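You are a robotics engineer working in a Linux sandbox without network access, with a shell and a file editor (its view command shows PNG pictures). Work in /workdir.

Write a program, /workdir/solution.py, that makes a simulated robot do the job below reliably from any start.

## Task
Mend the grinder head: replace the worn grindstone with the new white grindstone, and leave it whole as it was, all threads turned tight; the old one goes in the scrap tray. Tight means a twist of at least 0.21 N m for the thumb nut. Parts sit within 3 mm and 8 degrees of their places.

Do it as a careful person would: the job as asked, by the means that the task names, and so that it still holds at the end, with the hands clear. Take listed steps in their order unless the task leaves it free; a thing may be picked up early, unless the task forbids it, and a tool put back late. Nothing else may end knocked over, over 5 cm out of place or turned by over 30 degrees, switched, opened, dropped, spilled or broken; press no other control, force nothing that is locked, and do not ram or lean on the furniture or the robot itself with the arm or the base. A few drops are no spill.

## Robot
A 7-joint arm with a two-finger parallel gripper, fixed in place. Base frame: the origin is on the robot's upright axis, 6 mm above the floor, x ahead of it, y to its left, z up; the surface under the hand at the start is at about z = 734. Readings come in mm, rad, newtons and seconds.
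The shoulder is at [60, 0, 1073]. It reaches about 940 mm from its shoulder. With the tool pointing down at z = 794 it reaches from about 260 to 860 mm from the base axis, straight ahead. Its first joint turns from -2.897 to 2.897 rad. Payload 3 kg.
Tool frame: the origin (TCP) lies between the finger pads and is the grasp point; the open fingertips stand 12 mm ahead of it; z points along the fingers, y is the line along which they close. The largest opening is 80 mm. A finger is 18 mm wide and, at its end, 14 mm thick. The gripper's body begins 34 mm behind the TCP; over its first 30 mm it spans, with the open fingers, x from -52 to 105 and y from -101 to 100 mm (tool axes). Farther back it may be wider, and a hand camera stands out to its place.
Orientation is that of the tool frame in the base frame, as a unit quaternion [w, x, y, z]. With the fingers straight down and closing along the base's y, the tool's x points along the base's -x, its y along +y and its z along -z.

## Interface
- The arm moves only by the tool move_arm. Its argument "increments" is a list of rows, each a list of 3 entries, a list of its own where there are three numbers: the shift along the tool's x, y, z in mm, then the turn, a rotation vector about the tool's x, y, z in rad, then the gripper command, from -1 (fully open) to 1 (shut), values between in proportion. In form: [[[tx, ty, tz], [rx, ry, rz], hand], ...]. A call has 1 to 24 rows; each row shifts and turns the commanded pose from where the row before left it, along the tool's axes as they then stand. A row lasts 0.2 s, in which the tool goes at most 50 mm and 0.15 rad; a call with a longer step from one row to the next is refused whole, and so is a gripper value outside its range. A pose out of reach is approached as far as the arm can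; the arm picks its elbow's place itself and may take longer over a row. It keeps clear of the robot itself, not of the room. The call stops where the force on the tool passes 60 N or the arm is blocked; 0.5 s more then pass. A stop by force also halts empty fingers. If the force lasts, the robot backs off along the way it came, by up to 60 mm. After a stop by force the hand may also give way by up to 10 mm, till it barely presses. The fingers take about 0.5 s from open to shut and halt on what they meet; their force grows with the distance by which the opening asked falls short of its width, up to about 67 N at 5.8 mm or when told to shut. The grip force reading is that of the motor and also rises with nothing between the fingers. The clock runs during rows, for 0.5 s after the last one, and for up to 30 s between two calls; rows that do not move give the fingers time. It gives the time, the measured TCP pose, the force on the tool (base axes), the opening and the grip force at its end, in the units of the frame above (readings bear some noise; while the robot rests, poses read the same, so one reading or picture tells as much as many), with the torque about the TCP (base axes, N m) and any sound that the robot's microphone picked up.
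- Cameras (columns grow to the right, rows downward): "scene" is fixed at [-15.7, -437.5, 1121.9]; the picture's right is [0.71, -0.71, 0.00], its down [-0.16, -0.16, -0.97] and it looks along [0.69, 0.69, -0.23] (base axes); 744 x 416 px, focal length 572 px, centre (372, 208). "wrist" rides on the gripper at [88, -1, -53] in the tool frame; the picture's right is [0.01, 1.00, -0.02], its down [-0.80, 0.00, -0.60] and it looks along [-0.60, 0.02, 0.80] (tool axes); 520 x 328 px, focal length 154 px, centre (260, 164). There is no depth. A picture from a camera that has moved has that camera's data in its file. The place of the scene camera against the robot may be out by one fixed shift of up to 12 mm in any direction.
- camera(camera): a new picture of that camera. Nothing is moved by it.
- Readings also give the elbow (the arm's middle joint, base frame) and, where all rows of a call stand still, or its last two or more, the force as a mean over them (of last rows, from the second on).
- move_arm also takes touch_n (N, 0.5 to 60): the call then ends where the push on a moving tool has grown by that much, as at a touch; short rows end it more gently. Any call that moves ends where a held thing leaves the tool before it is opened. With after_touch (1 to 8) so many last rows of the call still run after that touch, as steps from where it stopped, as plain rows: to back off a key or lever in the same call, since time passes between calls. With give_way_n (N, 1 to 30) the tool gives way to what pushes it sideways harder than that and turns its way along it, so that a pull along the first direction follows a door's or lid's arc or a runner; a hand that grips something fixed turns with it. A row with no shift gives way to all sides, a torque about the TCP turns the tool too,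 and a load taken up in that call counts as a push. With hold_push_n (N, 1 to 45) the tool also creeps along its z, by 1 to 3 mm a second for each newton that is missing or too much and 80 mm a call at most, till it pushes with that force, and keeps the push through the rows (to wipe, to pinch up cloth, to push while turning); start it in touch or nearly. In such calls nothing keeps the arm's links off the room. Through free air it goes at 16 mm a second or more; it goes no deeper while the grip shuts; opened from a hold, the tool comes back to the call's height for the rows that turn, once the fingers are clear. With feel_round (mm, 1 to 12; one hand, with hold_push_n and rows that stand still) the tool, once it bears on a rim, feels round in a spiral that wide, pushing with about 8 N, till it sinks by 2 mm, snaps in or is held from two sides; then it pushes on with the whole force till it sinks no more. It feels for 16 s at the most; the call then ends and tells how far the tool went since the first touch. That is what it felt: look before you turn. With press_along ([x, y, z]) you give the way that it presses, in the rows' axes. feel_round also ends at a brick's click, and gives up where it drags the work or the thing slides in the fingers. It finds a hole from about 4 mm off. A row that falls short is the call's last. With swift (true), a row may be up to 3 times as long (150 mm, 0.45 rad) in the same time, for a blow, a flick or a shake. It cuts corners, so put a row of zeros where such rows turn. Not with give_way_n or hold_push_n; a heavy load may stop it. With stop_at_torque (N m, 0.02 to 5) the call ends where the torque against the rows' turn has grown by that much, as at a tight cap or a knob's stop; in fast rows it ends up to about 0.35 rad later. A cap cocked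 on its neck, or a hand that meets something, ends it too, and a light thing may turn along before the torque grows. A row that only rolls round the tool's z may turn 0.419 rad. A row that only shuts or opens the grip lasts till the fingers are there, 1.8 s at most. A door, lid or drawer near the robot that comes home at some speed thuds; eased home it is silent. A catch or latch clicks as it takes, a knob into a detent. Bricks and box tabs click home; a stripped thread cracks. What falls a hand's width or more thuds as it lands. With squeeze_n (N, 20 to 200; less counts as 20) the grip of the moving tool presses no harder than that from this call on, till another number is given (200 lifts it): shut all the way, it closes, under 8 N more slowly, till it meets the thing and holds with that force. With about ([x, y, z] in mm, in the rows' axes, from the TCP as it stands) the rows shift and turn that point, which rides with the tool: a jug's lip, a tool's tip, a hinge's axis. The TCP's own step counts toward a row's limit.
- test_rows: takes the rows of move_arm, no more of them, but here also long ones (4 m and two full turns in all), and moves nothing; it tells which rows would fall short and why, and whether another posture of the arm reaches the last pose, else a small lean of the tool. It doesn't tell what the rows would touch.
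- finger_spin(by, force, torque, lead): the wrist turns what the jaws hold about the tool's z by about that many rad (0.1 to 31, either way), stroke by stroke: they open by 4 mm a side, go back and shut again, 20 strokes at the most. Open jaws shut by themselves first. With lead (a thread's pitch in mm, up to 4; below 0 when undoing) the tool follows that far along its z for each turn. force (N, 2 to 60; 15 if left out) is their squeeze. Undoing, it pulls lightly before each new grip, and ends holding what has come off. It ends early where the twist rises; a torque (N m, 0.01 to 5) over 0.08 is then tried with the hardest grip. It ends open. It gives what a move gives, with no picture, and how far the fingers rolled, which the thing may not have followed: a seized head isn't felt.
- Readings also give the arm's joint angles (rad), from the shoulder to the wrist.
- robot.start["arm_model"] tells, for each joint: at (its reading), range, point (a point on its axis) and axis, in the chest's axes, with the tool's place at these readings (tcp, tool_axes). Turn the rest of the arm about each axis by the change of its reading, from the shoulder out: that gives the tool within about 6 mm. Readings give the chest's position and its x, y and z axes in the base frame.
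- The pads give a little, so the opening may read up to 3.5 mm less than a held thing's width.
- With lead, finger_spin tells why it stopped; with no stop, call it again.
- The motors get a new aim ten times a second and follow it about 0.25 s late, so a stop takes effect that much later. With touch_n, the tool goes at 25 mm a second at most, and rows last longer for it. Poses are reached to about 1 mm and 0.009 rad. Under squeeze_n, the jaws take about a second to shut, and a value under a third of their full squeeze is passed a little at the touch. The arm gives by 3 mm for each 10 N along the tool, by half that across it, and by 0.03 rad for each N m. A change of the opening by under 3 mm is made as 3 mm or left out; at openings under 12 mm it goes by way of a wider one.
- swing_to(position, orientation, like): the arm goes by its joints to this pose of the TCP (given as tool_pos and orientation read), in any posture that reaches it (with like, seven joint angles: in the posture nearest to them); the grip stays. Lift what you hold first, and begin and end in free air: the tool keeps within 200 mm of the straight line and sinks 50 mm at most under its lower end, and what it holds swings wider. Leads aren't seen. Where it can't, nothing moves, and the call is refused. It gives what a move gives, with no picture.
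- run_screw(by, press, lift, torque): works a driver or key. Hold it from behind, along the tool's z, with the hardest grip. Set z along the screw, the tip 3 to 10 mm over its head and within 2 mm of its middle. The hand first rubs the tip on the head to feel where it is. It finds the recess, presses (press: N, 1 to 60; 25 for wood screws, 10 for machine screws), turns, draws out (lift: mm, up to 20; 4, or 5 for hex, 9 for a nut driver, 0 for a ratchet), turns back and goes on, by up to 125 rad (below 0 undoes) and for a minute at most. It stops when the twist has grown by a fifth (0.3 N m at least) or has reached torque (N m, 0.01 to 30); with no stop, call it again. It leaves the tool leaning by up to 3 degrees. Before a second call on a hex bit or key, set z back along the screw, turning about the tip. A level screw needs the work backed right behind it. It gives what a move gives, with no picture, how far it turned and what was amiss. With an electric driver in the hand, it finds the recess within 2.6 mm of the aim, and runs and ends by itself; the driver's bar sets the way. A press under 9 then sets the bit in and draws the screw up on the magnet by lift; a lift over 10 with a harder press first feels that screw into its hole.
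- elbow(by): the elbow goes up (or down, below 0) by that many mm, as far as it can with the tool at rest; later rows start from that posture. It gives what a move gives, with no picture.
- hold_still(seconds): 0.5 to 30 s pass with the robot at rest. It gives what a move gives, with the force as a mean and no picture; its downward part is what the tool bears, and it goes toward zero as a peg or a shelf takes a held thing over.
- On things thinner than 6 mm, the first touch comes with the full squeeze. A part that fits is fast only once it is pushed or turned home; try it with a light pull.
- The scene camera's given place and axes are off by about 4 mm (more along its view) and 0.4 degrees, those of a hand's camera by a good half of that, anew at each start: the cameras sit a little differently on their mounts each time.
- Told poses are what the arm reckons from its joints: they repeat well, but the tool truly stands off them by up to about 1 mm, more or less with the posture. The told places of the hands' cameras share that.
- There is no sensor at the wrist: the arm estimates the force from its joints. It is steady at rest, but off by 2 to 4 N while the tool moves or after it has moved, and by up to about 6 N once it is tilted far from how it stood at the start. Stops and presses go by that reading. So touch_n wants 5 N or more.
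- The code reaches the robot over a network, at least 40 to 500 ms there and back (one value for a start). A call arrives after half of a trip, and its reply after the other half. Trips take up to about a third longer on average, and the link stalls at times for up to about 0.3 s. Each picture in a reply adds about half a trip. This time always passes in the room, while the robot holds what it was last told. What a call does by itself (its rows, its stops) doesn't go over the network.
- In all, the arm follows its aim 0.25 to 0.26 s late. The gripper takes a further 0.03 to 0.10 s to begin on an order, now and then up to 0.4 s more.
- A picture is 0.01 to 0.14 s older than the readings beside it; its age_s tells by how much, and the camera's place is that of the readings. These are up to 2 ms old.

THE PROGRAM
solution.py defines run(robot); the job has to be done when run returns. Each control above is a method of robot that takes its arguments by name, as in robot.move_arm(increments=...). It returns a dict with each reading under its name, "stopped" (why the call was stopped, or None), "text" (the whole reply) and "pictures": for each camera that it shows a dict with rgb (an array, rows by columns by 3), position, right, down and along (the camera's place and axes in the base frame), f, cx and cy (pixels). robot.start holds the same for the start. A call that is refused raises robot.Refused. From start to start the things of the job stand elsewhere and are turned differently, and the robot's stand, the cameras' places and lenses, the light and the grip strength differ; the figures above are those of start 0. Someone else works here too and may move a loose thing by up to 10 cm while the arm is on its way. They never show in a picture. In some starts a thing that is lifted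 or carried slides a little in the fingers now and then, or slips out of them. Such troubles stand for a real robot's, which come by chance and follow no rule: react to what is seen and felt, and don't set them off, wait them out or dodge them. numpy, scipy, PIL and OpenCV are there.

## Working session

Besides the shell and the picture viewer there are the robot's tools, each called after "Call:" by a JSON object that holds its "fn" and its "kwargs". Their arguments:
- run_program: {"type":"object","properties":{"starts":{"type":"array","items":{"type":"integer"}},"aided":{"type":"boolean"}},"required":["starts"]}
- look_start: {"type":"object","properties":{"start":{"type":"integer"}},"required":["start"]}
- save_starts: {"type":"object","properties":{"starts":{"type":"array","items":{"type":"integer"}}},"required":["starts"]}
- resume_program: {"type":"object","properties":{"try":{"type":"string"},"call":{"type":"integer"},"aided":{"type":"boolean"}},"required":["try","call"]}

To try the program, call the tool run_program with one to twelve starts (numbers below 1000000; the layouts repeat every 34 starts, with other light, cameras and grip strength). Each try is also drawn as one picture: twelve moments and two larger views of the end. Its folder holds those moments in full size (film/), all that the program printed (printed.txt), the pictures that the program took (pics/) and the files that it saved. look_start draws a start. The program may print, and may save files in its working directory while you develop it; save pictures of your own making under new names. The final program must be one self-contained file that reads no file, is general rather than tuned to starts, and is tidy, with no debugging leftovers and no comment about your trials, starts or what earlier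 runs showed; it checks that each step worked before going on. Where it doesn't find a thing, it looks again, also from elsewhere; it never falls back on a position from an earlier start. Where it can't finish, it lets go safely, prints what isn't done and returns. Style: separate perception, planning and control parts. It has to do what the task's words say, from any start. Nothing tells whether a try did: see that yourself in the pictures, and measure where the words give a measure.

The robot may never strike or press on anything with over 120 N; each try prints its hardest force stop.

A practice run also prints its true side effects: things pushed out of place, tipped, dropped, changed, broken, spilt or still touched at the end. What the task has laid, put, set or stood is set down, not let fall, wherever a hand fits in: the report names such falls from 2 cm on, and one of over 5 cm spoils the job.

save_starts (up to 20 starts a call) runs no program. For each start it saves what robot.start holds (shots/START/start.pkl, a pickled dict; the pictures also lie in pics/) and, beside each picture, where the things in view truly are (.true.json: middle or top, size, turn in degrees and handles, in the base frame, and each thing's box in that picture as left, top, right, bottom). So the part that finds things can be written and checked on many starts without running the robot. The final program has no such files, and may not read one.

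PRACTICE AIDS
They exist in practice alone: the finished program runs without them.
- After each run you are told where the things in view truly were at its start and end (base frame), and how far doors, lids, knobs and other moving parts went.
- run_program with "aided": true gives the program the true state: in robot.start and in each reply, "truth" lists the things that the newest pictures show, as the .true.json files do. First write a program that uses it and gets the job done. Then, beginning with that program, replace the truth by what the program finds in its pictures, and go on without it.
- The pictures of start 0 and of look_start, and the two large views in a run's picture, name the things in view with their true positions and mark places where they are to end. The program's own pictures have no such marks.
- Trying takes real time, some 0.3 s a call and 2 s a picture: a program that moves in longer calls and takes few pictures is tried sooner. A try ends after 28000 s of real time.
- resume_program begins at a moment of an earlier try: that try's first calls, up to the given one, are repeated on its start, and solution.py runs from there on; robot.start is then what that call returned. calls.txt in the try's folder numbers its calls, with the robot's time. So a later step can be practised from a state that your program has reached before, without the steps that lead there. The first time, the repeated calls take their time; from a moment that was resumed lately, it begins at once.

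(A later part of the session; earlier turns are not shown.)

View /workdir/pics/t.png

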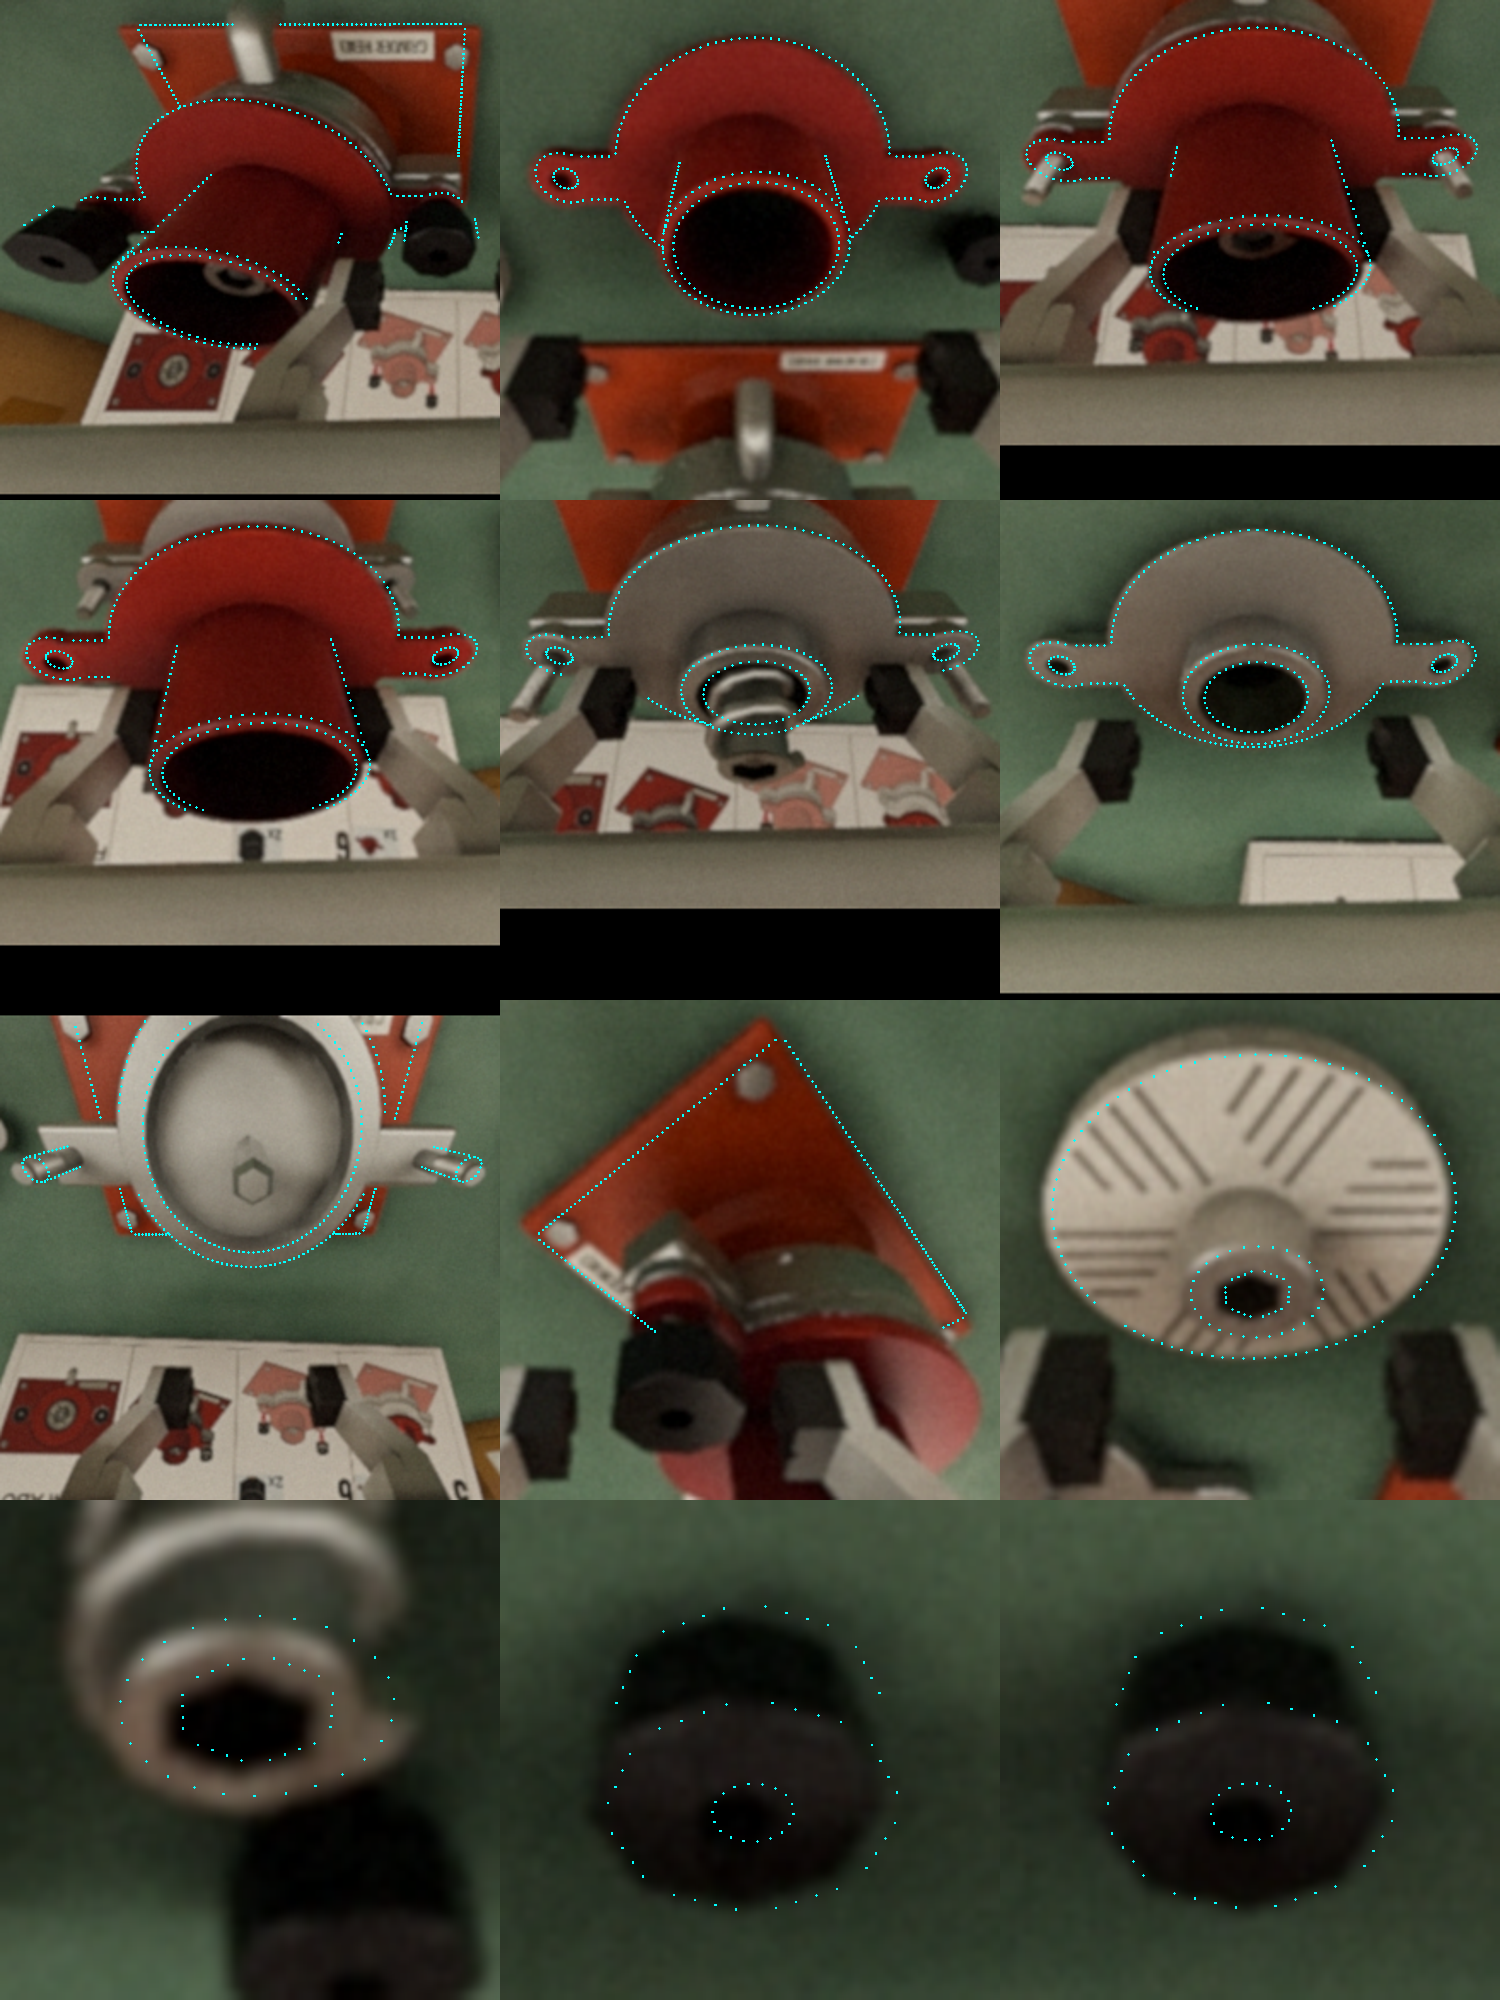

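```bash
cd /workdir && ls -la . src dev runs && cat src/a_geometry.py && cat src/c_view.py
```

```text
.:
total 40
drwxr-xr-x  8 agent agent 4096 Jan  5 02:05 .
drwxr-xr-x 22 root  root  4096 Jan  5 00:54 ..
drwxr-xr-x  2 agent agent 4096 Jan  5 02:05 dev
drwxr-xr-x  2 agent agent 4096 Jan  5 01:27 pics
drwxr-xr-x 18 agent agent 4096 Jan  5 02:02 runs
drwxr-xr-x 36 agent agent 4096 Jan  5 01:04 shots
-rw-r--r--  1 agent agent 5031 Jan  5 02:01 solution.py
drwxr-xr-x  2 agent agent 4096 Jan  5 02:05 src
drwxr-xr-x  3 agent agent 4096 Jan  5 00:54 start0

dev:
total 48
drwxr-xr-x 2 agent agent 4096 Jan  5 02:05 .
drwxr-xr-x 8 agent agent 4096 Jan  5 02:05 ..
-rw-r--r-- 1 agent agent 1431 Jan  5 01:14 e1.py
-rw-r--r-- 1 agent agent 1872 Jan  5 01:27 e2.py
-rw-r--r-- 1 agent agent  898 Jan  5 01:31 e3.py
-rw-r--r-- 1 agent agent 1186 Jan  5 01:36 e4.py
-rw-r--r-- 1 agent agent 1282 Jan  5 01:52 e5.py
-rw-r--r-- 1 agent agent 1080 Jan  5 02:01 e6.py
-rw-r--r-- 1 agent agent 4617 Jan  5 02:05 fitdims.py
-rw-r--r-- 1 agent agent 3951 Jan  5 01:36 lib0.py
-rw-r--r-- 1 agent agent  812 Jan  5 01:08 mont.py

runs:
total 72
drwxr-xr-x 18 agent agent 4096 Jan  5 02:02 .
drwxr-xr-x  8 agent agent 4096 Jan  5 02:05 ..
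drwxr-xr-x  4 agent agent 4096 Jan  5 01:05 003_start0
drwxr-xr-x  4 agent agent 4096 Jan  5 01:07 004_start0
drwxr-xr-x  4 agent agent 4096 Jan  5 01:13 005_start0
drwxr-xr-x  4 agent agent 4096 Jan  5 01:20 006_start0
drwxr-xr-x  4 agent agent 4096 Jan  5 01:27 007_start0
drwxr-xr-x  4 agent agent 4096 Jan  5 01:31 008_start0
drwxr-xr-x  4 agent agent 4096 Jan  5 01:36 009_start0
drwxr-xr-x  4 agent agent 4096 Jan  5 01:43 010_start0
drwxr-xr-x  4 agent agent 4096 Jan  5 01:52 011_start0
drwxr-xr-x  4 agent agent 4096 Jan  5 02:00 012_start0
drwxr-xr-x  4 agent agent 4096 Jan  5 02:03 013_start13
drwxr-xr-x  4 agent agent 4096 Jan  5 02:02 013_start16
drwxr-xr-x  4 agent agent 4096 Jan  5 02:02 013_start2
drwxr-xr-x  4 agent agent 4096 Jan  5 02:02 013_start5
drwxr-xr-x  4 agent agent 4096 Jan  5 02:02 013_start7
drwxr-xr-x  4 agent agent 4096 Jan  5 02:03 013_start9

src:
total 24
drwxr-xr-x 2 agent agent 4096 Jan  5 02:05 .
drwxr-xr-x 8 agent agent 4096 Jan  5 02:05 ..
-rw-r--r-- 1 agent agent 6337 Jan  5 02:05 a_geometry.py
-rw-r--r-- 1 agent agent 8007 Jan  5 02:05 c_view.py
"""Mends the grinder head: strips it, scraps the worn stone, fits the new one, closes it.

Lengths are in mm, angles in rad, poses are 4 x 4 matrices in the base frame.
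The file has five parts: geometry, perception, planning, control and the job itself.
"""
from dataclasses import dataclass

import cv2
import numpy as np
from scipy import ndimage
from scipy.spatial.transform import Rotation

# ======================================================================================
# Geometry
# ======================================================================================

UP = np.array([0.0, 0.0, 1.0])
FINGERTIP = 12.0                 # how far the fingertips stand ahead of the TCP
FULL_GAP = 80.0


def wrap(angle, period=2 * np.pi):
    """The equivalent angle that is nearest to zero."""
    return (angle + period / 2) % period - period / 2


def heading(angle):
    return np.array([np.cos(angle), np.sin(angle), 0.0])


def at_height(point, z):
    return np.array([point[0], point[1], z], float)


def apart(a, b):
    """Level distance between two points."""
    return float(np.hypot(a[0] - b[0], a[1] - b[1]))


def pose(position=(0, 0, 0), turn=(0, 0, 0)):
    """A pose from a position and a rotation vector or matrix."""
    result = np.eye(4)
    turn = np.asarray(turn, float)
    result[:3, :3] = turn if turn.ndim == 2 else Rotation.from_rotvec(turn).as_matrix()
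    result[:3, 3] = position
    return result


def upright(position, yaw=0.0):
    return pose(position, (0, 0, yaw))


def hand_pose(position, yaw, lean=0.0):
    """The tool pointing down, its camera looking towards yaw, its tip leant that way."""
    return upright(position, yaw) @ pose(turn=(0, np.pi - lean, 0))


def inverse(a):
    return pose(-a[:3, :3].T @ a[:3, 3], a[:3, :3].T)


def transform(a, points):
    return np.asarray(points, float) @ a[:3, :3].T + a[:3, 3]


def shifted(a, by):
    return pose(a[:3, 3] + by, a[:3, :3])


def lifted_to(a, z):
    return pose(at_height(a[:3, 3], z), a[:3, :3])


def turn_between(a, b):
    """Rotation vector, in the axes of a, that turns a into b."""
    return Rotation.from_matrix(a[:3, :3].T @ b[:3, :3]).as_rotvec()


def yaw_of(a):
    """Heading of a part or of the hand, taken from its y axis, which leaning keeps level."""
    return float(np.arctan2(-a[0, 1], a[1, 1]))


def tilt_of(a):
    return float(np.arccos(np.clip(a[2, 2], -1, 1)))


def level_grid(half_width, step):
    """Level offsets that fill a disc."""
    line = np.arange(-(half_width // step), half_width // step + 1) * step
    x, y = (v.ravel() for v in np.meshgrid(line, line))
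    return np.column_stack([x, y, np.zeros_like(x)])[np.hypot(x, y) <= half_width + step / 2]


class Shape:
    """The edges by which a thing is recognised, and the upright cylinders that hide them."""

    SPACING = 2.5

    def __init__(self):
        self.points = np.zeros((0, 3))
        self.tangents = np.zeros((0, 3))
        self.solids = []
        self.flanks = []

    def _add(self, points, tangents):
        self.points = np.vstack([self.points, points])
        self.tangents = np.vstack([self.tangents, tangents])
        return self

    def arc(self, radius, z, x=0.0, y=0.0, middle=0.0, span=2 * np.pi):
        count = max(int(span * 3), int(radius * span / self.SPACING))
        a = middle + span * ((np.arange(count) + 0.5) / count - 0.5)
        return self._add(
            np.column_stack([x + radius * np.cos(a), y + radius * np.sin(a), z + 0 * a]),
            np.column_stack([-np.sin(a), np.cos(a), 0 * a]))

    def line(self, start, end):
        start, way = np.array(start, float), np.subtract(end, start)
        length = np.linalg.norm(way)
        count = max(4, int(length / self.SPACING))
        share = (np.arange(count) + 1) / (count + 1)
        return self._add(start + np.outer(share, way), np.tile(way / length, (count, 1)))

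    def polygon(self, sides, radius, z, first_corner):
        corners = [radius * heading(first_corner + 2 * np.pi * k / sides) + z * UP
                   for k in range(sides + 1)]
        for start, end in zip(corners, corners[1:]):
            self.line(start, end)
        return self

    def solid(self, radius, bottom, top, x=0.0, y=0.0, flanks=False):
        self.solids.append((x, y, radius, bottom, top))
        if flanks:
            self.flanks.append(self.solids[-1])
        return self

    def include(self, other, x=0.0, z=0.0):
        """Adds another shape that stands at (x, 0, z)."""
        self.solids += [(a + x, b, r, lo + z, hi + z) for a, b, r, lo, hi in other.solids]
        self.flanks += [(a + x, b, r, lo + z, hi + z) for a, b, r, lo, hi in other.flanks]
        return self._add(other.points + (x, 0, z), other.tangents)

    def seen_from(self, eye):
        """Edge points and tangents that are in sight of an eye given in the shape's frame."""
        points, tangents = [self.points], [self.tangents]
        for x, y, radius, bottom, top in self.flanks:
            distance = apart(eye, (x, y))
            if distance > 1.5 * radius:
                heights = np.arange(bottom + 1.5, top - 1, self.SPACING)
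                for side in (-1, 1):
                    a = np.arctan2(eye[1] - y, eye[0] - x) + side * np.arccos(radius / distance)
                    points.append((x, y, 0) + radius * heading(a) + np.outer(heights, UP))
                    tangents.append(np.tile(UP, (len(heights), 1)))
        points, tangents = np.vstack(points), np.vstack(tangents)
        shown = ~self.hides(points, eye)
        return points[shown], tangents[shown]

    def hides(self, points, eye, margin=-0.4):
        ray = eye - points
        rise = np.where(np.abs(ray[:, 2]) < 1e-6, 1e-6, ray[:, 2])
        run = np.sum(ray[:, :2] ** 2, axis=1) + 1e-9
        hidden = np.zeros(len(points), bool)
        for x, y, radius, bottom, top in self.solids:
            ends = (np.array([[bottom - margin], [top + margin]]) - points[:, 2]) / rise
            enter, leave = np.clip(np.sort(ends, axis=0), 0, 1)
            offset = points[:, :2] - (x, y)
            nearest = np.clip(-np.sum(offset * ray[:, :2], axis=1) / run, enter, leave)
            miss = np.linalg.norm(offset + nearest[:, None] * ray[:, :2], axis=1)
            hidden |= (leave > enter) & (miss < radius + margin)
        return hidden


# ======================================================================================
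# Perception
# ======================================================================================

def sample(image, pixels):
    """Interpolated values of an image with channels; zero outside it."""
    flat = np.nan_to_num(pixels.reshape(-1, 2)).T[::-1]
    values = [ndimage.map_coordinates(image[..., k], flat, order=1)
              for k in range(image.shape[2])]
    return np.stack(values, axis=-1).reshape(pixels.shape[:-1] + (image.shape[2],))


class View:
    """One picture, with its camera and, for the wrist camera, the hand that shows in it."""

    def __init__(self, picture, tool=None, gap=FULL_GAP, mount=None):
        axes = np.column_stack([picture["right"], picture["down"], picture["along"]])
        self.told = pose(picture["position"], Rotation.from_matrix(axes).as_matrix())
        self.camera = self.told if mount is None else self.told @ mount
        self.focal = picture["f"]
        self.centre = np.array([picture["cx"], picture["cy"]]) - 0.5
        self.tool, self.gap = tool, gap
        self.colour = cv2.GaussianBlur(np.asarray(picture["rgb"], np.float32), (0, 0), 0.7)
        dx = cv2.Sobel(self.colour, cv2.CV_32F, 1, 0, scale=1 / 8)
        dy = cv2.Sobel(self.colour, cv2.CV_32F, 0, 1, scale=1 / 8)
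        xx, yy, xy = (dx * dx).sum(2), (dy * dy).sum(2), (dx * dy).sum(2)
        self.grain = float(np.percentile(xx + yy, 25)) * 8 + 1.0
        self.slopes = np.dstack([dx, dy])
        # The direction of each edge as a doubled angle, of unit length where it is clear.
        self.edges = np.dstack([xx - yy, 2 * xy]) / (xx + yy + 2 * self.grain)[..., None]

    @property
    def eye(self):
        return self.camera[:3, 3]

    def project(self, points, camera=None):
        camera = self.camera if camera is None else camera
        local = (points - camera[:3, 3]) @ camera[:3, :3]
        return self.centre + self.focal * local[..., :2] / np.maximum(local[..., 2:], 1.0)

    def project_edges(self, points, tangents):
        """Pixels of edge points, and the unit normals of the edges there."""
        pixels = self.project(points)
        along = self.project(points + 0.2 * tangents) - pixels
        along /= np.linalg.norm(along, axis=-1, keepdims=True) + 1e-12
        return pixels, np.stack([-along[..., 1], along[..., 0]], axis=-1)

    def colour_at(self, points):
        return sample(self.colour, self.project(points))

    def shows(self, points):
        """Which points are within the picture and not behind the hand."""
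        pixels = self.project(points)
        size = np.array(self.colour.shape[1::-1])
        shown = np.all((pixels > 3) & (pixels < size - 4), axis=-1)
        if self.tool is not None:
            to_tool = inverse(self.tool)
            eye = transform(to_tool, self.eye)
            ray = transform(to_tool, points) - eye + 1e-9
            for low, high in self._hand_boxes():
                a, b = (np.array(low) - eye) / ray, (np.array(high) - eye) / ray
                enter, leave = np.minimum(a, b).max(-1), np.maximum(a, b).min(-1)
                shown &= ~((enter < leave) & (enter < 1) & (leave > 0))
        return shown

    def _hand_boxes(self):
        half = self.gap / 2
        boxes = [((-35, -105, -120), (33, 105, -34))]
        for side in (-1, 1):
            boxes.append(((-10, side * (half - 1), -10), (11, side * (half + 16), 13)))
            boxes.append(((-11, side * (half + 5), -40), (12, side * (half + 27), -8)))
        return boxes

    def outline(self, shape, place, scale):
        """The edges of a shape at a pose that this picture shows, in the shape's frame."""
        points, tangents = shape.seen_from(transform(inverse(place), self.eye) / scale)
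        shown = self.shows(transform(place, points * scale))
        return points[shown], tangents[shown]

    def agreement(self, pixels, normals, edges=None):
        """Near 1 where the picture has a clear edge with that normal, near 0 where it has none."""
        edges = self.edges if edges is None else edges
        column = np.clip(np.rint(pixels[..., 0]), 0, edges.shape[1] - 1).astype(int)
        row = np.clip(np.rint(pixels[..., 1]), 0, edges.shape[0] - 1).astype(int)
        found = edges[row, column]
        nx, ny = normals[..., 0], normals[..., 1]
        return found[..., 0] * (nx * nx - ny * ny) + found[..., 1] * 2 * nx * ny

    def nearest_edges(self, pixels, normals, reach):
        """For each point, the offset along its normal to the likeliest edge, and a weight."""
        step = 0.5
        offsets = np.arange(-reach - step, reach + 1.5 * step, step)
        slopes = sample(self.slopes, pixels[:, None] + offsets[:, None] * normals[:, None])
        nx, ny = normals[:, 0, None, None], normals[:, 1, None, None]
        across = np.sum((slopes[..., :3] * nx + slopes[..., 3:] * ny) ** 2, axis=2)
        total = np.sum(slopes ** 2, axis=2)
        clear = (np.clip(2 * across - total, 0, None) / (total + self.grain))[:, 1:-1]
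        strength = np.sqrt(across)
        before, here, after = strength[:, :-2], strength[:, 1:-1], strength[:, 2:]
        peak = (here >= before) & (here > after)
        merit = peak * clear * np.sqrt(here) * np.exp(-(offsets[1:-1] / reach) ** 2)
        best = np.arange(len(pixels)), merit.argmax(1)
        bend = np.minimum(before[best] - 2 * here[best] + after[best], -1e-6)
        fine = np.clip(0.5 * (before[best] - after[best]) / bend, -0.5, 0.5)
        return offsets[1:-1][best[1]] + step * fine, (peak * clear)[best]


@dataclass
class Sighting:
    place: np.ndarray
    scale: float
    quality: float               # share of the expected edges that the pictures show
    mount: np.ndarray = None     # how the camera truly sits against its told pose


def fit_shape(views, shape, guess, scale, freedom, mount_freedom=None, reaches=(3, 2, 2, 1.5, 1.5)):
    """Moves a shape from a guessed pose till its edges lie on those of the pictures.

    freedom: how far it may be off along and about its own axes, and in scale (7 numbers).
    mount_freedom: the same for the camera on its bracket (6 numbers), to fit that too.
    """
    spread = np.concatenate([freedom, np.zeros(6) if mount_freedom is None else mount_freedom])
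    free = np.flatnonzero(spread)

    def unpack(state):
        v = np.zeros(13)
        v[free] = state * spread[free]
        return guess @ pose(v[:3], v[3:6]), scale * (1 + v[6]), pose(v[7:10], v[10:])

    def pixels_of(view, points, state):
        place, size, mount = unpack(state)
        return view.project(transform(place, points * size), view.camera @ mount)

    state, quality = np.zeros(len(free)), 0.0
    for reach in reaches:
        place, size, _ = unpack(state)
        matrix, pull, matches = np.eye(len(free)), -state, []
        for view in views:
            points, tangents = view.outline(shape, place, size)
            if len(points) < 8:
                continue
            _, normals = view.project_edges(transform(place, points * size),
                                            tangents @ place[:3, :3].T)
            pixels = pixels_of(view, points, state)
            offset, clear = view.nearest_edges(pixels, normals, reach)
            weight = clear / (1 + (offset / (0.35 * reach)) ** 2) / 0.7 ** 2
            jacobian = np.column_stack([
                np.sum((pixels_of(view, points, state + nudge) - pixels) * normals, axis=1) / 1e-3
                for nudge in 1e-3 * np.eye(len(free))])
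            matrix = matrix + jacobian.T @ (weight[:, None] * jacobian)
            pull = pull + jacobian.T @ (weight * offset)
            matches.append(clear * np.exp(-(offset / 1.0) ** 2))
        if not matches:
            return Sighting(guess, scale, 0.0)
        state = state + np.linalg.solve(matrix, pull)
        quality = float(np.concatenate(matches).mean())
    place, size, mount = unpack(state)
    return Sighting(place, size, quality, mount)
```

```bash
cd /workdir && cat dev/fitdims.py && cat dev/lib0.py && cat dev/e6.py && cat dev/mont.py
```

```text
import pickle,glob,sys
exec(open('src/a_geometry.py').read()); exec(open('src/c_view.py').read())
from PIL import Image, ImageDraw
def load(f,mount=None):
    d=pickle.load(open(f,'rb')); v=View(d['pic'],pose(d['p'],d['R']),d['gap'],mount); v.rgb=d['pic']['rgb']; v.truth=d['truth']; v.name=f; return v
def draw(v,items,size=500,pad=12):
    px=np.vstack([v.project(transform(p,v.outline(s,p,k)[0]*k)) for s,p,k in items])
    lo=np.floor(px.min(0)-pad).astype(int); hi=px.max(0)+pad; w=int(max(hi-lo)); z=size/w
    im=Image.fromarray(v.rgb).crop((lo[0],lo[1],lo[0]+w,lo[1]+w)).resize((size,size),Image.BICUBIC); d=ImageDraw.Draw(im)
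    for q in (px+0.5-lo)*z: d.ellipse([q[0]-1,q[1]-1,q[0]+.5,q[1]+.5],fill=(0,255,255))
    return im
def sheet(ims,out='pics/t.png',cols=3):
    w,h=ims[0].size; W=Image.new('RGB',(w*cols,h*((len(ims)+cols-1)//cols)))
    for k,i in enumerate(ims): W.paste(i,((k%cols)*w,(k//cols)*h))
    W.save(out)
D=dict(bx=86,by=62,bz=6,fr=51.5,stud=71,ear=11,neck=9.5,hole=4.5,cz=78.4,ct=7,tr=28.3,ti=25,th=49.7,nr=14.4,nz=106.5,nh=4,
       pt=12.7,pb=6,cr=24,ci=17,ph=30,hz=72,hi=43,sr=40,st=13,hr=12,hh=29,hex=6.6,ar=10.5,ah=34.4,ahex=6.6,af=14,sz=97,srad=3.8,nb=6,nn=21.2,ncr=15,lug=82,lw=10,phole=4.5)
def flange(s,D,z,hole):
    a=np.arcsin(D['neck']/D['fr']); b=np.arcsin(min(1,D['neck']/D['ear']))
    for side in (-1,1):
        s.arc(D['fr'],z,middle=side*np.pi/2,span=np.pi-2*a)
        s.arc(D['ear'],z,x=side*D['stud'],middle=np.pi*(side<0),span=2*np.pi-2*b)
        s.arc(hole,z,x=side*D['stud'])
        for y in (-1,1): s.line((side*D['fr']*np.cos(a),y*D['neck'],z),(side*(D['stud']-D['ear']*np.cos(b)),y*D['neck'],z))
        s.solid(D['ear'],z-6.5,z,x=side*D['stud']).solid(D['neck'],z-6.5,z,x=side*56)
    return s.solid(D['fr'],z-6.5,z)
def cover(D): return flange(Shape(),D,D['ct'],D['hole']).arc(D['tr'],D['th']).arc(D['ti'],D['th']).solid(D['tr'],D['ct'],D['th'],flanks=True)
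def plate(D): return flange(Shape(),D,D['pt'],D['phole']).arc(D['cr'],D['ph']).arc(D['ci'],D['ph']).solid(D['cr'],D['pt'],D['ph'])
def stone(D): return Shape().arc(D['sr'],D['st']).arc(D['hr'],D['hh']).polygon(6,D['hex'],D['hh'],np.pi/2).solid(D['sr'],0,D['st']).solid(D['hr'],D['st'],D['hh'])
def auger(D): return Shape().polygon(6,D['ahex'],D['ah'],np.pi/2).arc(D['ar'],D['ah']).solid(D['ar'],0,D['ah'])
def nut(D): return Shape().polygon(8,D['ncr'],D['nn'],0).polygon(8,D['ncr'],D['nb'],0).arc(D['nh'],D['nn']).solid(D['ncr']*.95,D['nb'],D['nn'])
def base(D):
    s=Shape(); x,y,z=D['bx'],D['by'],D['bz']
    for a,b in [((-x,-y),(x,-y)),((x,-y),(x,y)),((x,y),(-x,y)),((-x,y),(-x,-y))]: s.line(a+(z,),b+(z,))
    s.solid(D['fr'],44,D['hz']).solid(40,6,44).solid(9,28,66,y=-80).solid(9,48,66,y=-62)
    for side in(-1,1): s.solid(14,56,D['hz'],x=side*72).solid(12,56,D['hz'],x=side*56)
    return s
def head(D):
    s=base(D).include(cover(D),z=D['cz'])
    for side in(-1,1): s.solid(D['nr'],D['nz']-15,D['nz'],x=side*D['stud'],flanks=True).solid(9,85,92,x=side*D['stud']).solid(D['nr'],D['nz'],D['nz']+3,x=side*D['stud'])
    return s
def bowl(D):
    s=base(D).arc(D['hi'],D['hz'])
    for side in(-1,1):
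        s.arc(D['fr'],D['hz'],middle=side*np.pi/2,span=2.6).solid(D['srad'],D['hz'],D['sz'],x=side*D['stud'],flanks=True).arc(D['srad'],D['sz'],x=side*D['stud'])
    return s.solid(13,54,115)
if __name__=='__main__':
    Y=np.radians(-84); H=upright((704,169.7,734.3),Y)
    R=lambda n,t:load(f'runs/{n:03d}_start0/{t}.pkl')
    G=[(head,H,[R(4,t) for t in('a0','a3','a4','a5','a6')]+[R(5,'n0a')]),
       (cover,upright((541,151,734.3),Y),[R(7,'b3')]),
       (cover,upright((704.5,170,812.7),Y),[R(7,'b0'),R(7,'b1')]),
       (cover,upright((704.5,170,854.6),Y),[R(7,'b2')]),
       (plate,upright((704,170,800),Y),[R(7,t) for t in('b4','b5','b6','b7')]),
       (plate,upright((721,-49,734.3),Y),[R(8,'c2'),R(9,'pl0')]),
       (bowl,H,[R(8,t) for t in('c3','c4','c5','d1','d2','d3','d6','d7')]),
       (base,H,[R(7,'b6'),R(5,'n0f'),R(5,'n0e'),R(5,'n0d1')]),
       (stone,upright((600,8,734.3),np.radians(161)),[R(4,t) for t in('a0','a1','a2')]+[R(9,'st0')]),
       (auger,upright((500,290,734.3),Y),[R(8,'c7'),R(8,'d0'),R(9,'au0')]),
       (nut,upright((561,251,734.3),np.radians(143)),[R(8,'d0'),R(7,'b3'),R(6,'n0g')]),
       (nut,upright((560,310,734.3),np.radians(-171)),[R(8,'d0'),R(7,'b3'),R(6,'n1g')])]
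    r=fit_shape(G[0][2]+G[7][2][:1],head(D),H,1,[3,3,0,0,0,.03,0],[2,2,2,.004,.004,.004],reaches=(5,4,3,2,2,1.5))
    print(r)
    ims=[]
    for f,p,vs in G:
        for v in vs: v.camera=v.told@r.mount
        ims.append(draw(vs[-1],[(f(D),p,1)]))
    sheet(ims)
import numpy as np, pickle, os, json
from scipy.spatial.transform import Rotation as Rot

def rot_of(q): return Rot.from_quat([q[1],q[2],q[3],q[0]]).as_matrix()
def down(psi):
    c,s=np.cos(psi),np.sin(psi)
    return np.array([[-c,-s,0],[-s,c,0],[0,0,-1.]])
def wrap(a,period=2*np.pi): return (a+period/2)%period-period/2
def hand_for(gap): return float(np.clip(1-gap/40.,-1,1))
class Arm:
    def __init__(s,robot):
        s.r=robot; s.last=robot.start; s.truth={}; s.n=0; s.note(robot.start)
        if 'tool_pos' not in robot.start: s.note(robot.hold_still(seconds=0.5))
        s.sync(); s.hand=hand_for(s.last['finger_gap'])
        if s.last['grasp_force']>5: s.hand=1.0
    def note(s,rep):
        if 'tool_pos' in rep: s.last=rep
        if 'truth' in rep:
            t=rep['truth']
            s.newest=t
            nuts=[x for x in t if x['name']=='thumb nut']
            for x in t: s.truth[x['name']]=x
            if nuts: s.truth['nuts']=nuts
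        if 'sound' in rep['text'] or 'heard' in rep['text']: s.tell(rep)
        return rep
    @property
    def p(s): return np.array(s.last['tool_pos'],float)
    @property
    def R(s): return rot_of(s.last['orientation'])
    def yaw_of(s,R):
        ref=np.arctan2(s.p[1],s.p[0]-60)-s.last['joint angles'][6]
        return ref+wrap(np.arctan2(-R[1,0],-R[0,0])-ref)
    @property
    def psi(s): return s.yaw_of(s.cR)
    def sync(s): s.cp,s.cR=s.p,s.R; s.k=1
    def show(s,tag=''):
        l=s.last
        print(tag,'t',l['clock'],'p',l['tool_pos'],'e',np.round(s.p-s.cp,1),'psi',round(np.degrees(s.yaw_of(s.R)),1),'F',l['force'],'M',l['moment'],'gap',l['finger_gap'],'gf',l['grasp_force'],'q3,7',l['joint angles'][2],l['joint angles'][6],(l['stopped'] or '')[:60])
    def go(s,p=None,psi=None,gap=None,step=45.,turn=0.14,**kw):
        p0,R0,psi0=s.cp,s.cR,s.psi
        p=p0 if p is None else np.array(p,float); psi=psi0 if psi is None else psi
        if gap is not None: s.hand=hand_for(gap)
        n=max(1,int(np.ceil(max(np.linalg.norm(p-p0)/step,abs(psi-psi0)/turn))))
        rows=[]; Ri=R0
        for i in range(n):
            Rn=down(psi0+(psi-psi0)*(i+1)/n)
            rows.append([(Ri.T@(p-p0)/n).tolist(),Rot.from_matrix(Ri.T@Rn).as_rotvec().tolist(),s.hand]); Ri=Rn
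        R=Ri
        for k in range(0,n,24):
            rep=s.note(s.r.move_arm(increments=rows[k:k+24],**kw))
            if rep['stopped']: break
        if rep['stopped'] or 'hold_push_n' in kw or 'give_way_n' in kw: s.sync(); s.k=0
        else:
            s.k+=1; g=max(1/s.k,0.25) if np.linalg.norm(rep['force'])<6 else 0
            s.cp=p+g*(s.p-p); s.cR=R@Rot.from_rotvec(g*Rot.from_matrix(R.T@s.R).as_rotvec()).as_matrix()
        return rep
    def rows(s,rows,**kw):
        rep=s.note(s.r.move_arm(increments=rows,**kw))
        for t,r,h in rows:
            s.cp=s.cp+s.cR@np.array(t,float); s.cR=s.cR@Rot.from_rotvec(r).as_matrix(); s.hand=h
        if rep['stopped']: s.sync()
        return rep
    def roll(s,by,hand,per=0.41):
        n=int(np.ceil(abs(by)/per)); return [[[0,0,0],[0,0,by/n],hand]]*n
    def grip(s,gap,n=1,**kw):
        s.hand=hand_for(gap)
        return s.note(s.r.move_arm(increments=[[[0,0,0],[0,0,0],s.hand]]*n,**kw))
    def pic(s,cam='wrist',tag=None):
        rep=s.note(s.r.camera(camera=cam))
        s.n+=1
        if tag:
            pickle.dump(dict(pic=rep['pictures'][cam],p=s.p,R=s.R,gap=s.last['finger_gap'],truth=rep.get('truth')),open(f'{tag}.pkl','wb'))
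        return rep['pictures'][cam]
    def tell(s,rep):
        print('   >>',' | '.join(l for l in rep['text'].split('\n') if not l.startswith(('chest','elbow','clock','orient'))))
    def tr(s,*names):
        for t in s.newest:
            if not names or any(n in t['name'] for n in names): print('   T',*[v for k,v in t.items() if k!='box'])
def fwd(psi): return np.array([np.cos(psi),np.sin(psi),0])
Z=np.array([0,0,1.])
def at(p,z): return np.array([p[0],p[1],z],float)
def run(robot):
    a=Arm(robot)
    T=dict(a.truth)
    c=np.array(T['throat cover']['centre']); st=np.array(T['white grindstone']['centre']); tz=T['white grindstone']['foot_top_z'][0]
    az=np.arctan2(c[1],c[0]-60); f=fwd(az)
    a.go(at(c-200*f,tz+320),az); a.pic(tag='v0'); a.tr('leaflet','white','tray')
    a.go(at(c-30*f,tz+240),az); a.pic(tag='v1')
    a.go(at(c,tz+165),az-1.3); a.pic(tag='v2'); a.show()
    a.go(at(c,tz+165),az+1.7); a.pic(tag='v3'); a.show()
    a.go(at(c,tz+165),az); a.pic(tag='v4'); a.show()
    a.go(at(c,tz+165),gap=20); a.go(at(c,tz+150),gap=44); a.go(at(c,tz+125),step=2,touch_n=6); a.show('touch'); a.pic(tag='v5'); a.tr('cover','white')
    a.go(at(c,tz+165))
    st=np.array(a.truth['white grindstone']['centre'])
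    for k in range(3):
        az=np.arctan2(st[1],st[0]-60); f=fwd(az)
        a.go(at(st,tz+165),az); a.go(at(st+30*f,tz+110)); a.pic(tag=f'w{k}'); a.tr('white')
        s2=np.array(a.truth['white grindstone']['centre'])
        if np.linalg.norm(s2-st)<3: break
        st=s2; a.go(at(a.cp,tz+165))
    a.go(at(st,tz+165))
import sys,pickle,glob
from PIL import Image, ImageDraw
def load(f):
    if f.endswith('.pkl'): return Image.fromarray(pickle.load(open(f,'rb'))['pic']['rgb'])
    return Image.open(f).convert('RGB')
out=sys.argv[1]; cols=int(sys.argv[2]); sc=float(sys.argv[3]); fs=sys.argv[4:]
crop=None
if fs[0].startswith('crop='): crop=tuple(map(int,fs[0][5:].split(','))); fs=fs[1:]
ims=[load(f) for f in fs]
if crop: ims=[i.crop(crop) for i in ims]
ims=[i.resize((int(i.width*sc),int(i.height*sc)),Image.BICUBIC) for i in ims]
w=max(i.width for i in ims);h=max(i.height for i in ims)
W=Image.new('RGB',(w*cols,h*((len(ims)+cols-1)//cols)))
for k,i in enumerate(ims):
    ImageDraw.Draw(i).text((3,3),'/'.join(fs[k].replace('pics/','').split('/')[-2:]),fill=(255,255,0))
    W.paste(i,((k%cols)*w,(k//cols)*h))
W.save(out)
```

```bash
cd /workdir && python3 dev/mont.py pics/t.png 3 1.2 runs/013_start2/v0.pkl runs/013_start2/v1.pkl runs/013_start2/v2.pkl runs/013_start9/v0.pkl runs/013_start9/v4.pkl runs/013_start9/w0.pkl runs/013_start16/v0.pkl runs/013_start16/v3.pkl runs/013_start16/v5.pkl && cat runs/013_start2/printed.txt | head -30
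```

```text
   T white grindstone [567.0, 431.0, 745.0] [81.0, 81.0, 29.0] 9.0 0 [730.0, 759.0]
   T scrap tray [317.0, 730.0, 745.0] [131.0, 131.0, 28.0] -21.0 0 [730.0, 759.0]
 t 6.2 p [498.0, 650.6, 895.7] e [0.  0.5 0.5] psi -18.8 F [0.3, -2.0, 0.9] M [0.23, -0.14, 0.06] gap 80.0 gf 0.1 q3,7 -0.019 1.299 
 t 11.2 p [498.0, 649.6, 895.7] e [ 0.  -0.3  0.5] psi 153.7 F [-0.2, 1.3, -1.7] M [-0.19, -0.04, -0.06] gap 80.0 gf 0.0 q3,7 0.429 -1.557 
 t 14.4 p [498.0, 650.0, 894.6] e [ 0.   0.  -0.3] psi 55.9 F [0.2, 0.1, 0.3] M [-0.05, -0.19, 0.09] gap 80.0 gf 0.0 q3,7 0.178 0.065 
touch t 18.7 p [498.0, 650.4, 871.5] e [0. 0. 0.] psi 55.8 F [0.7, -1.1, 1.2] M [0.15, 0.11, 0.26] gap 44.0 gf 0.2 q3,7 0.175 0.068 stopped in row 8: the force on the tool changed by as much a
   T white grindstone [567.0, 431.0, 745.0] [81.0, 81.0, 29.0] 9.0 0 [730.0, 759.0]
   T throat cover [498.0, 650.0, 834.0] [165.0, 104.0, 50.0] -40.0 0 [809.0, 859.0]
   T white grindstone [567.0, 431.0, 745.0] [81.0, 81.0, 29.0] 9.0 0 [730.0, 759.0]
```

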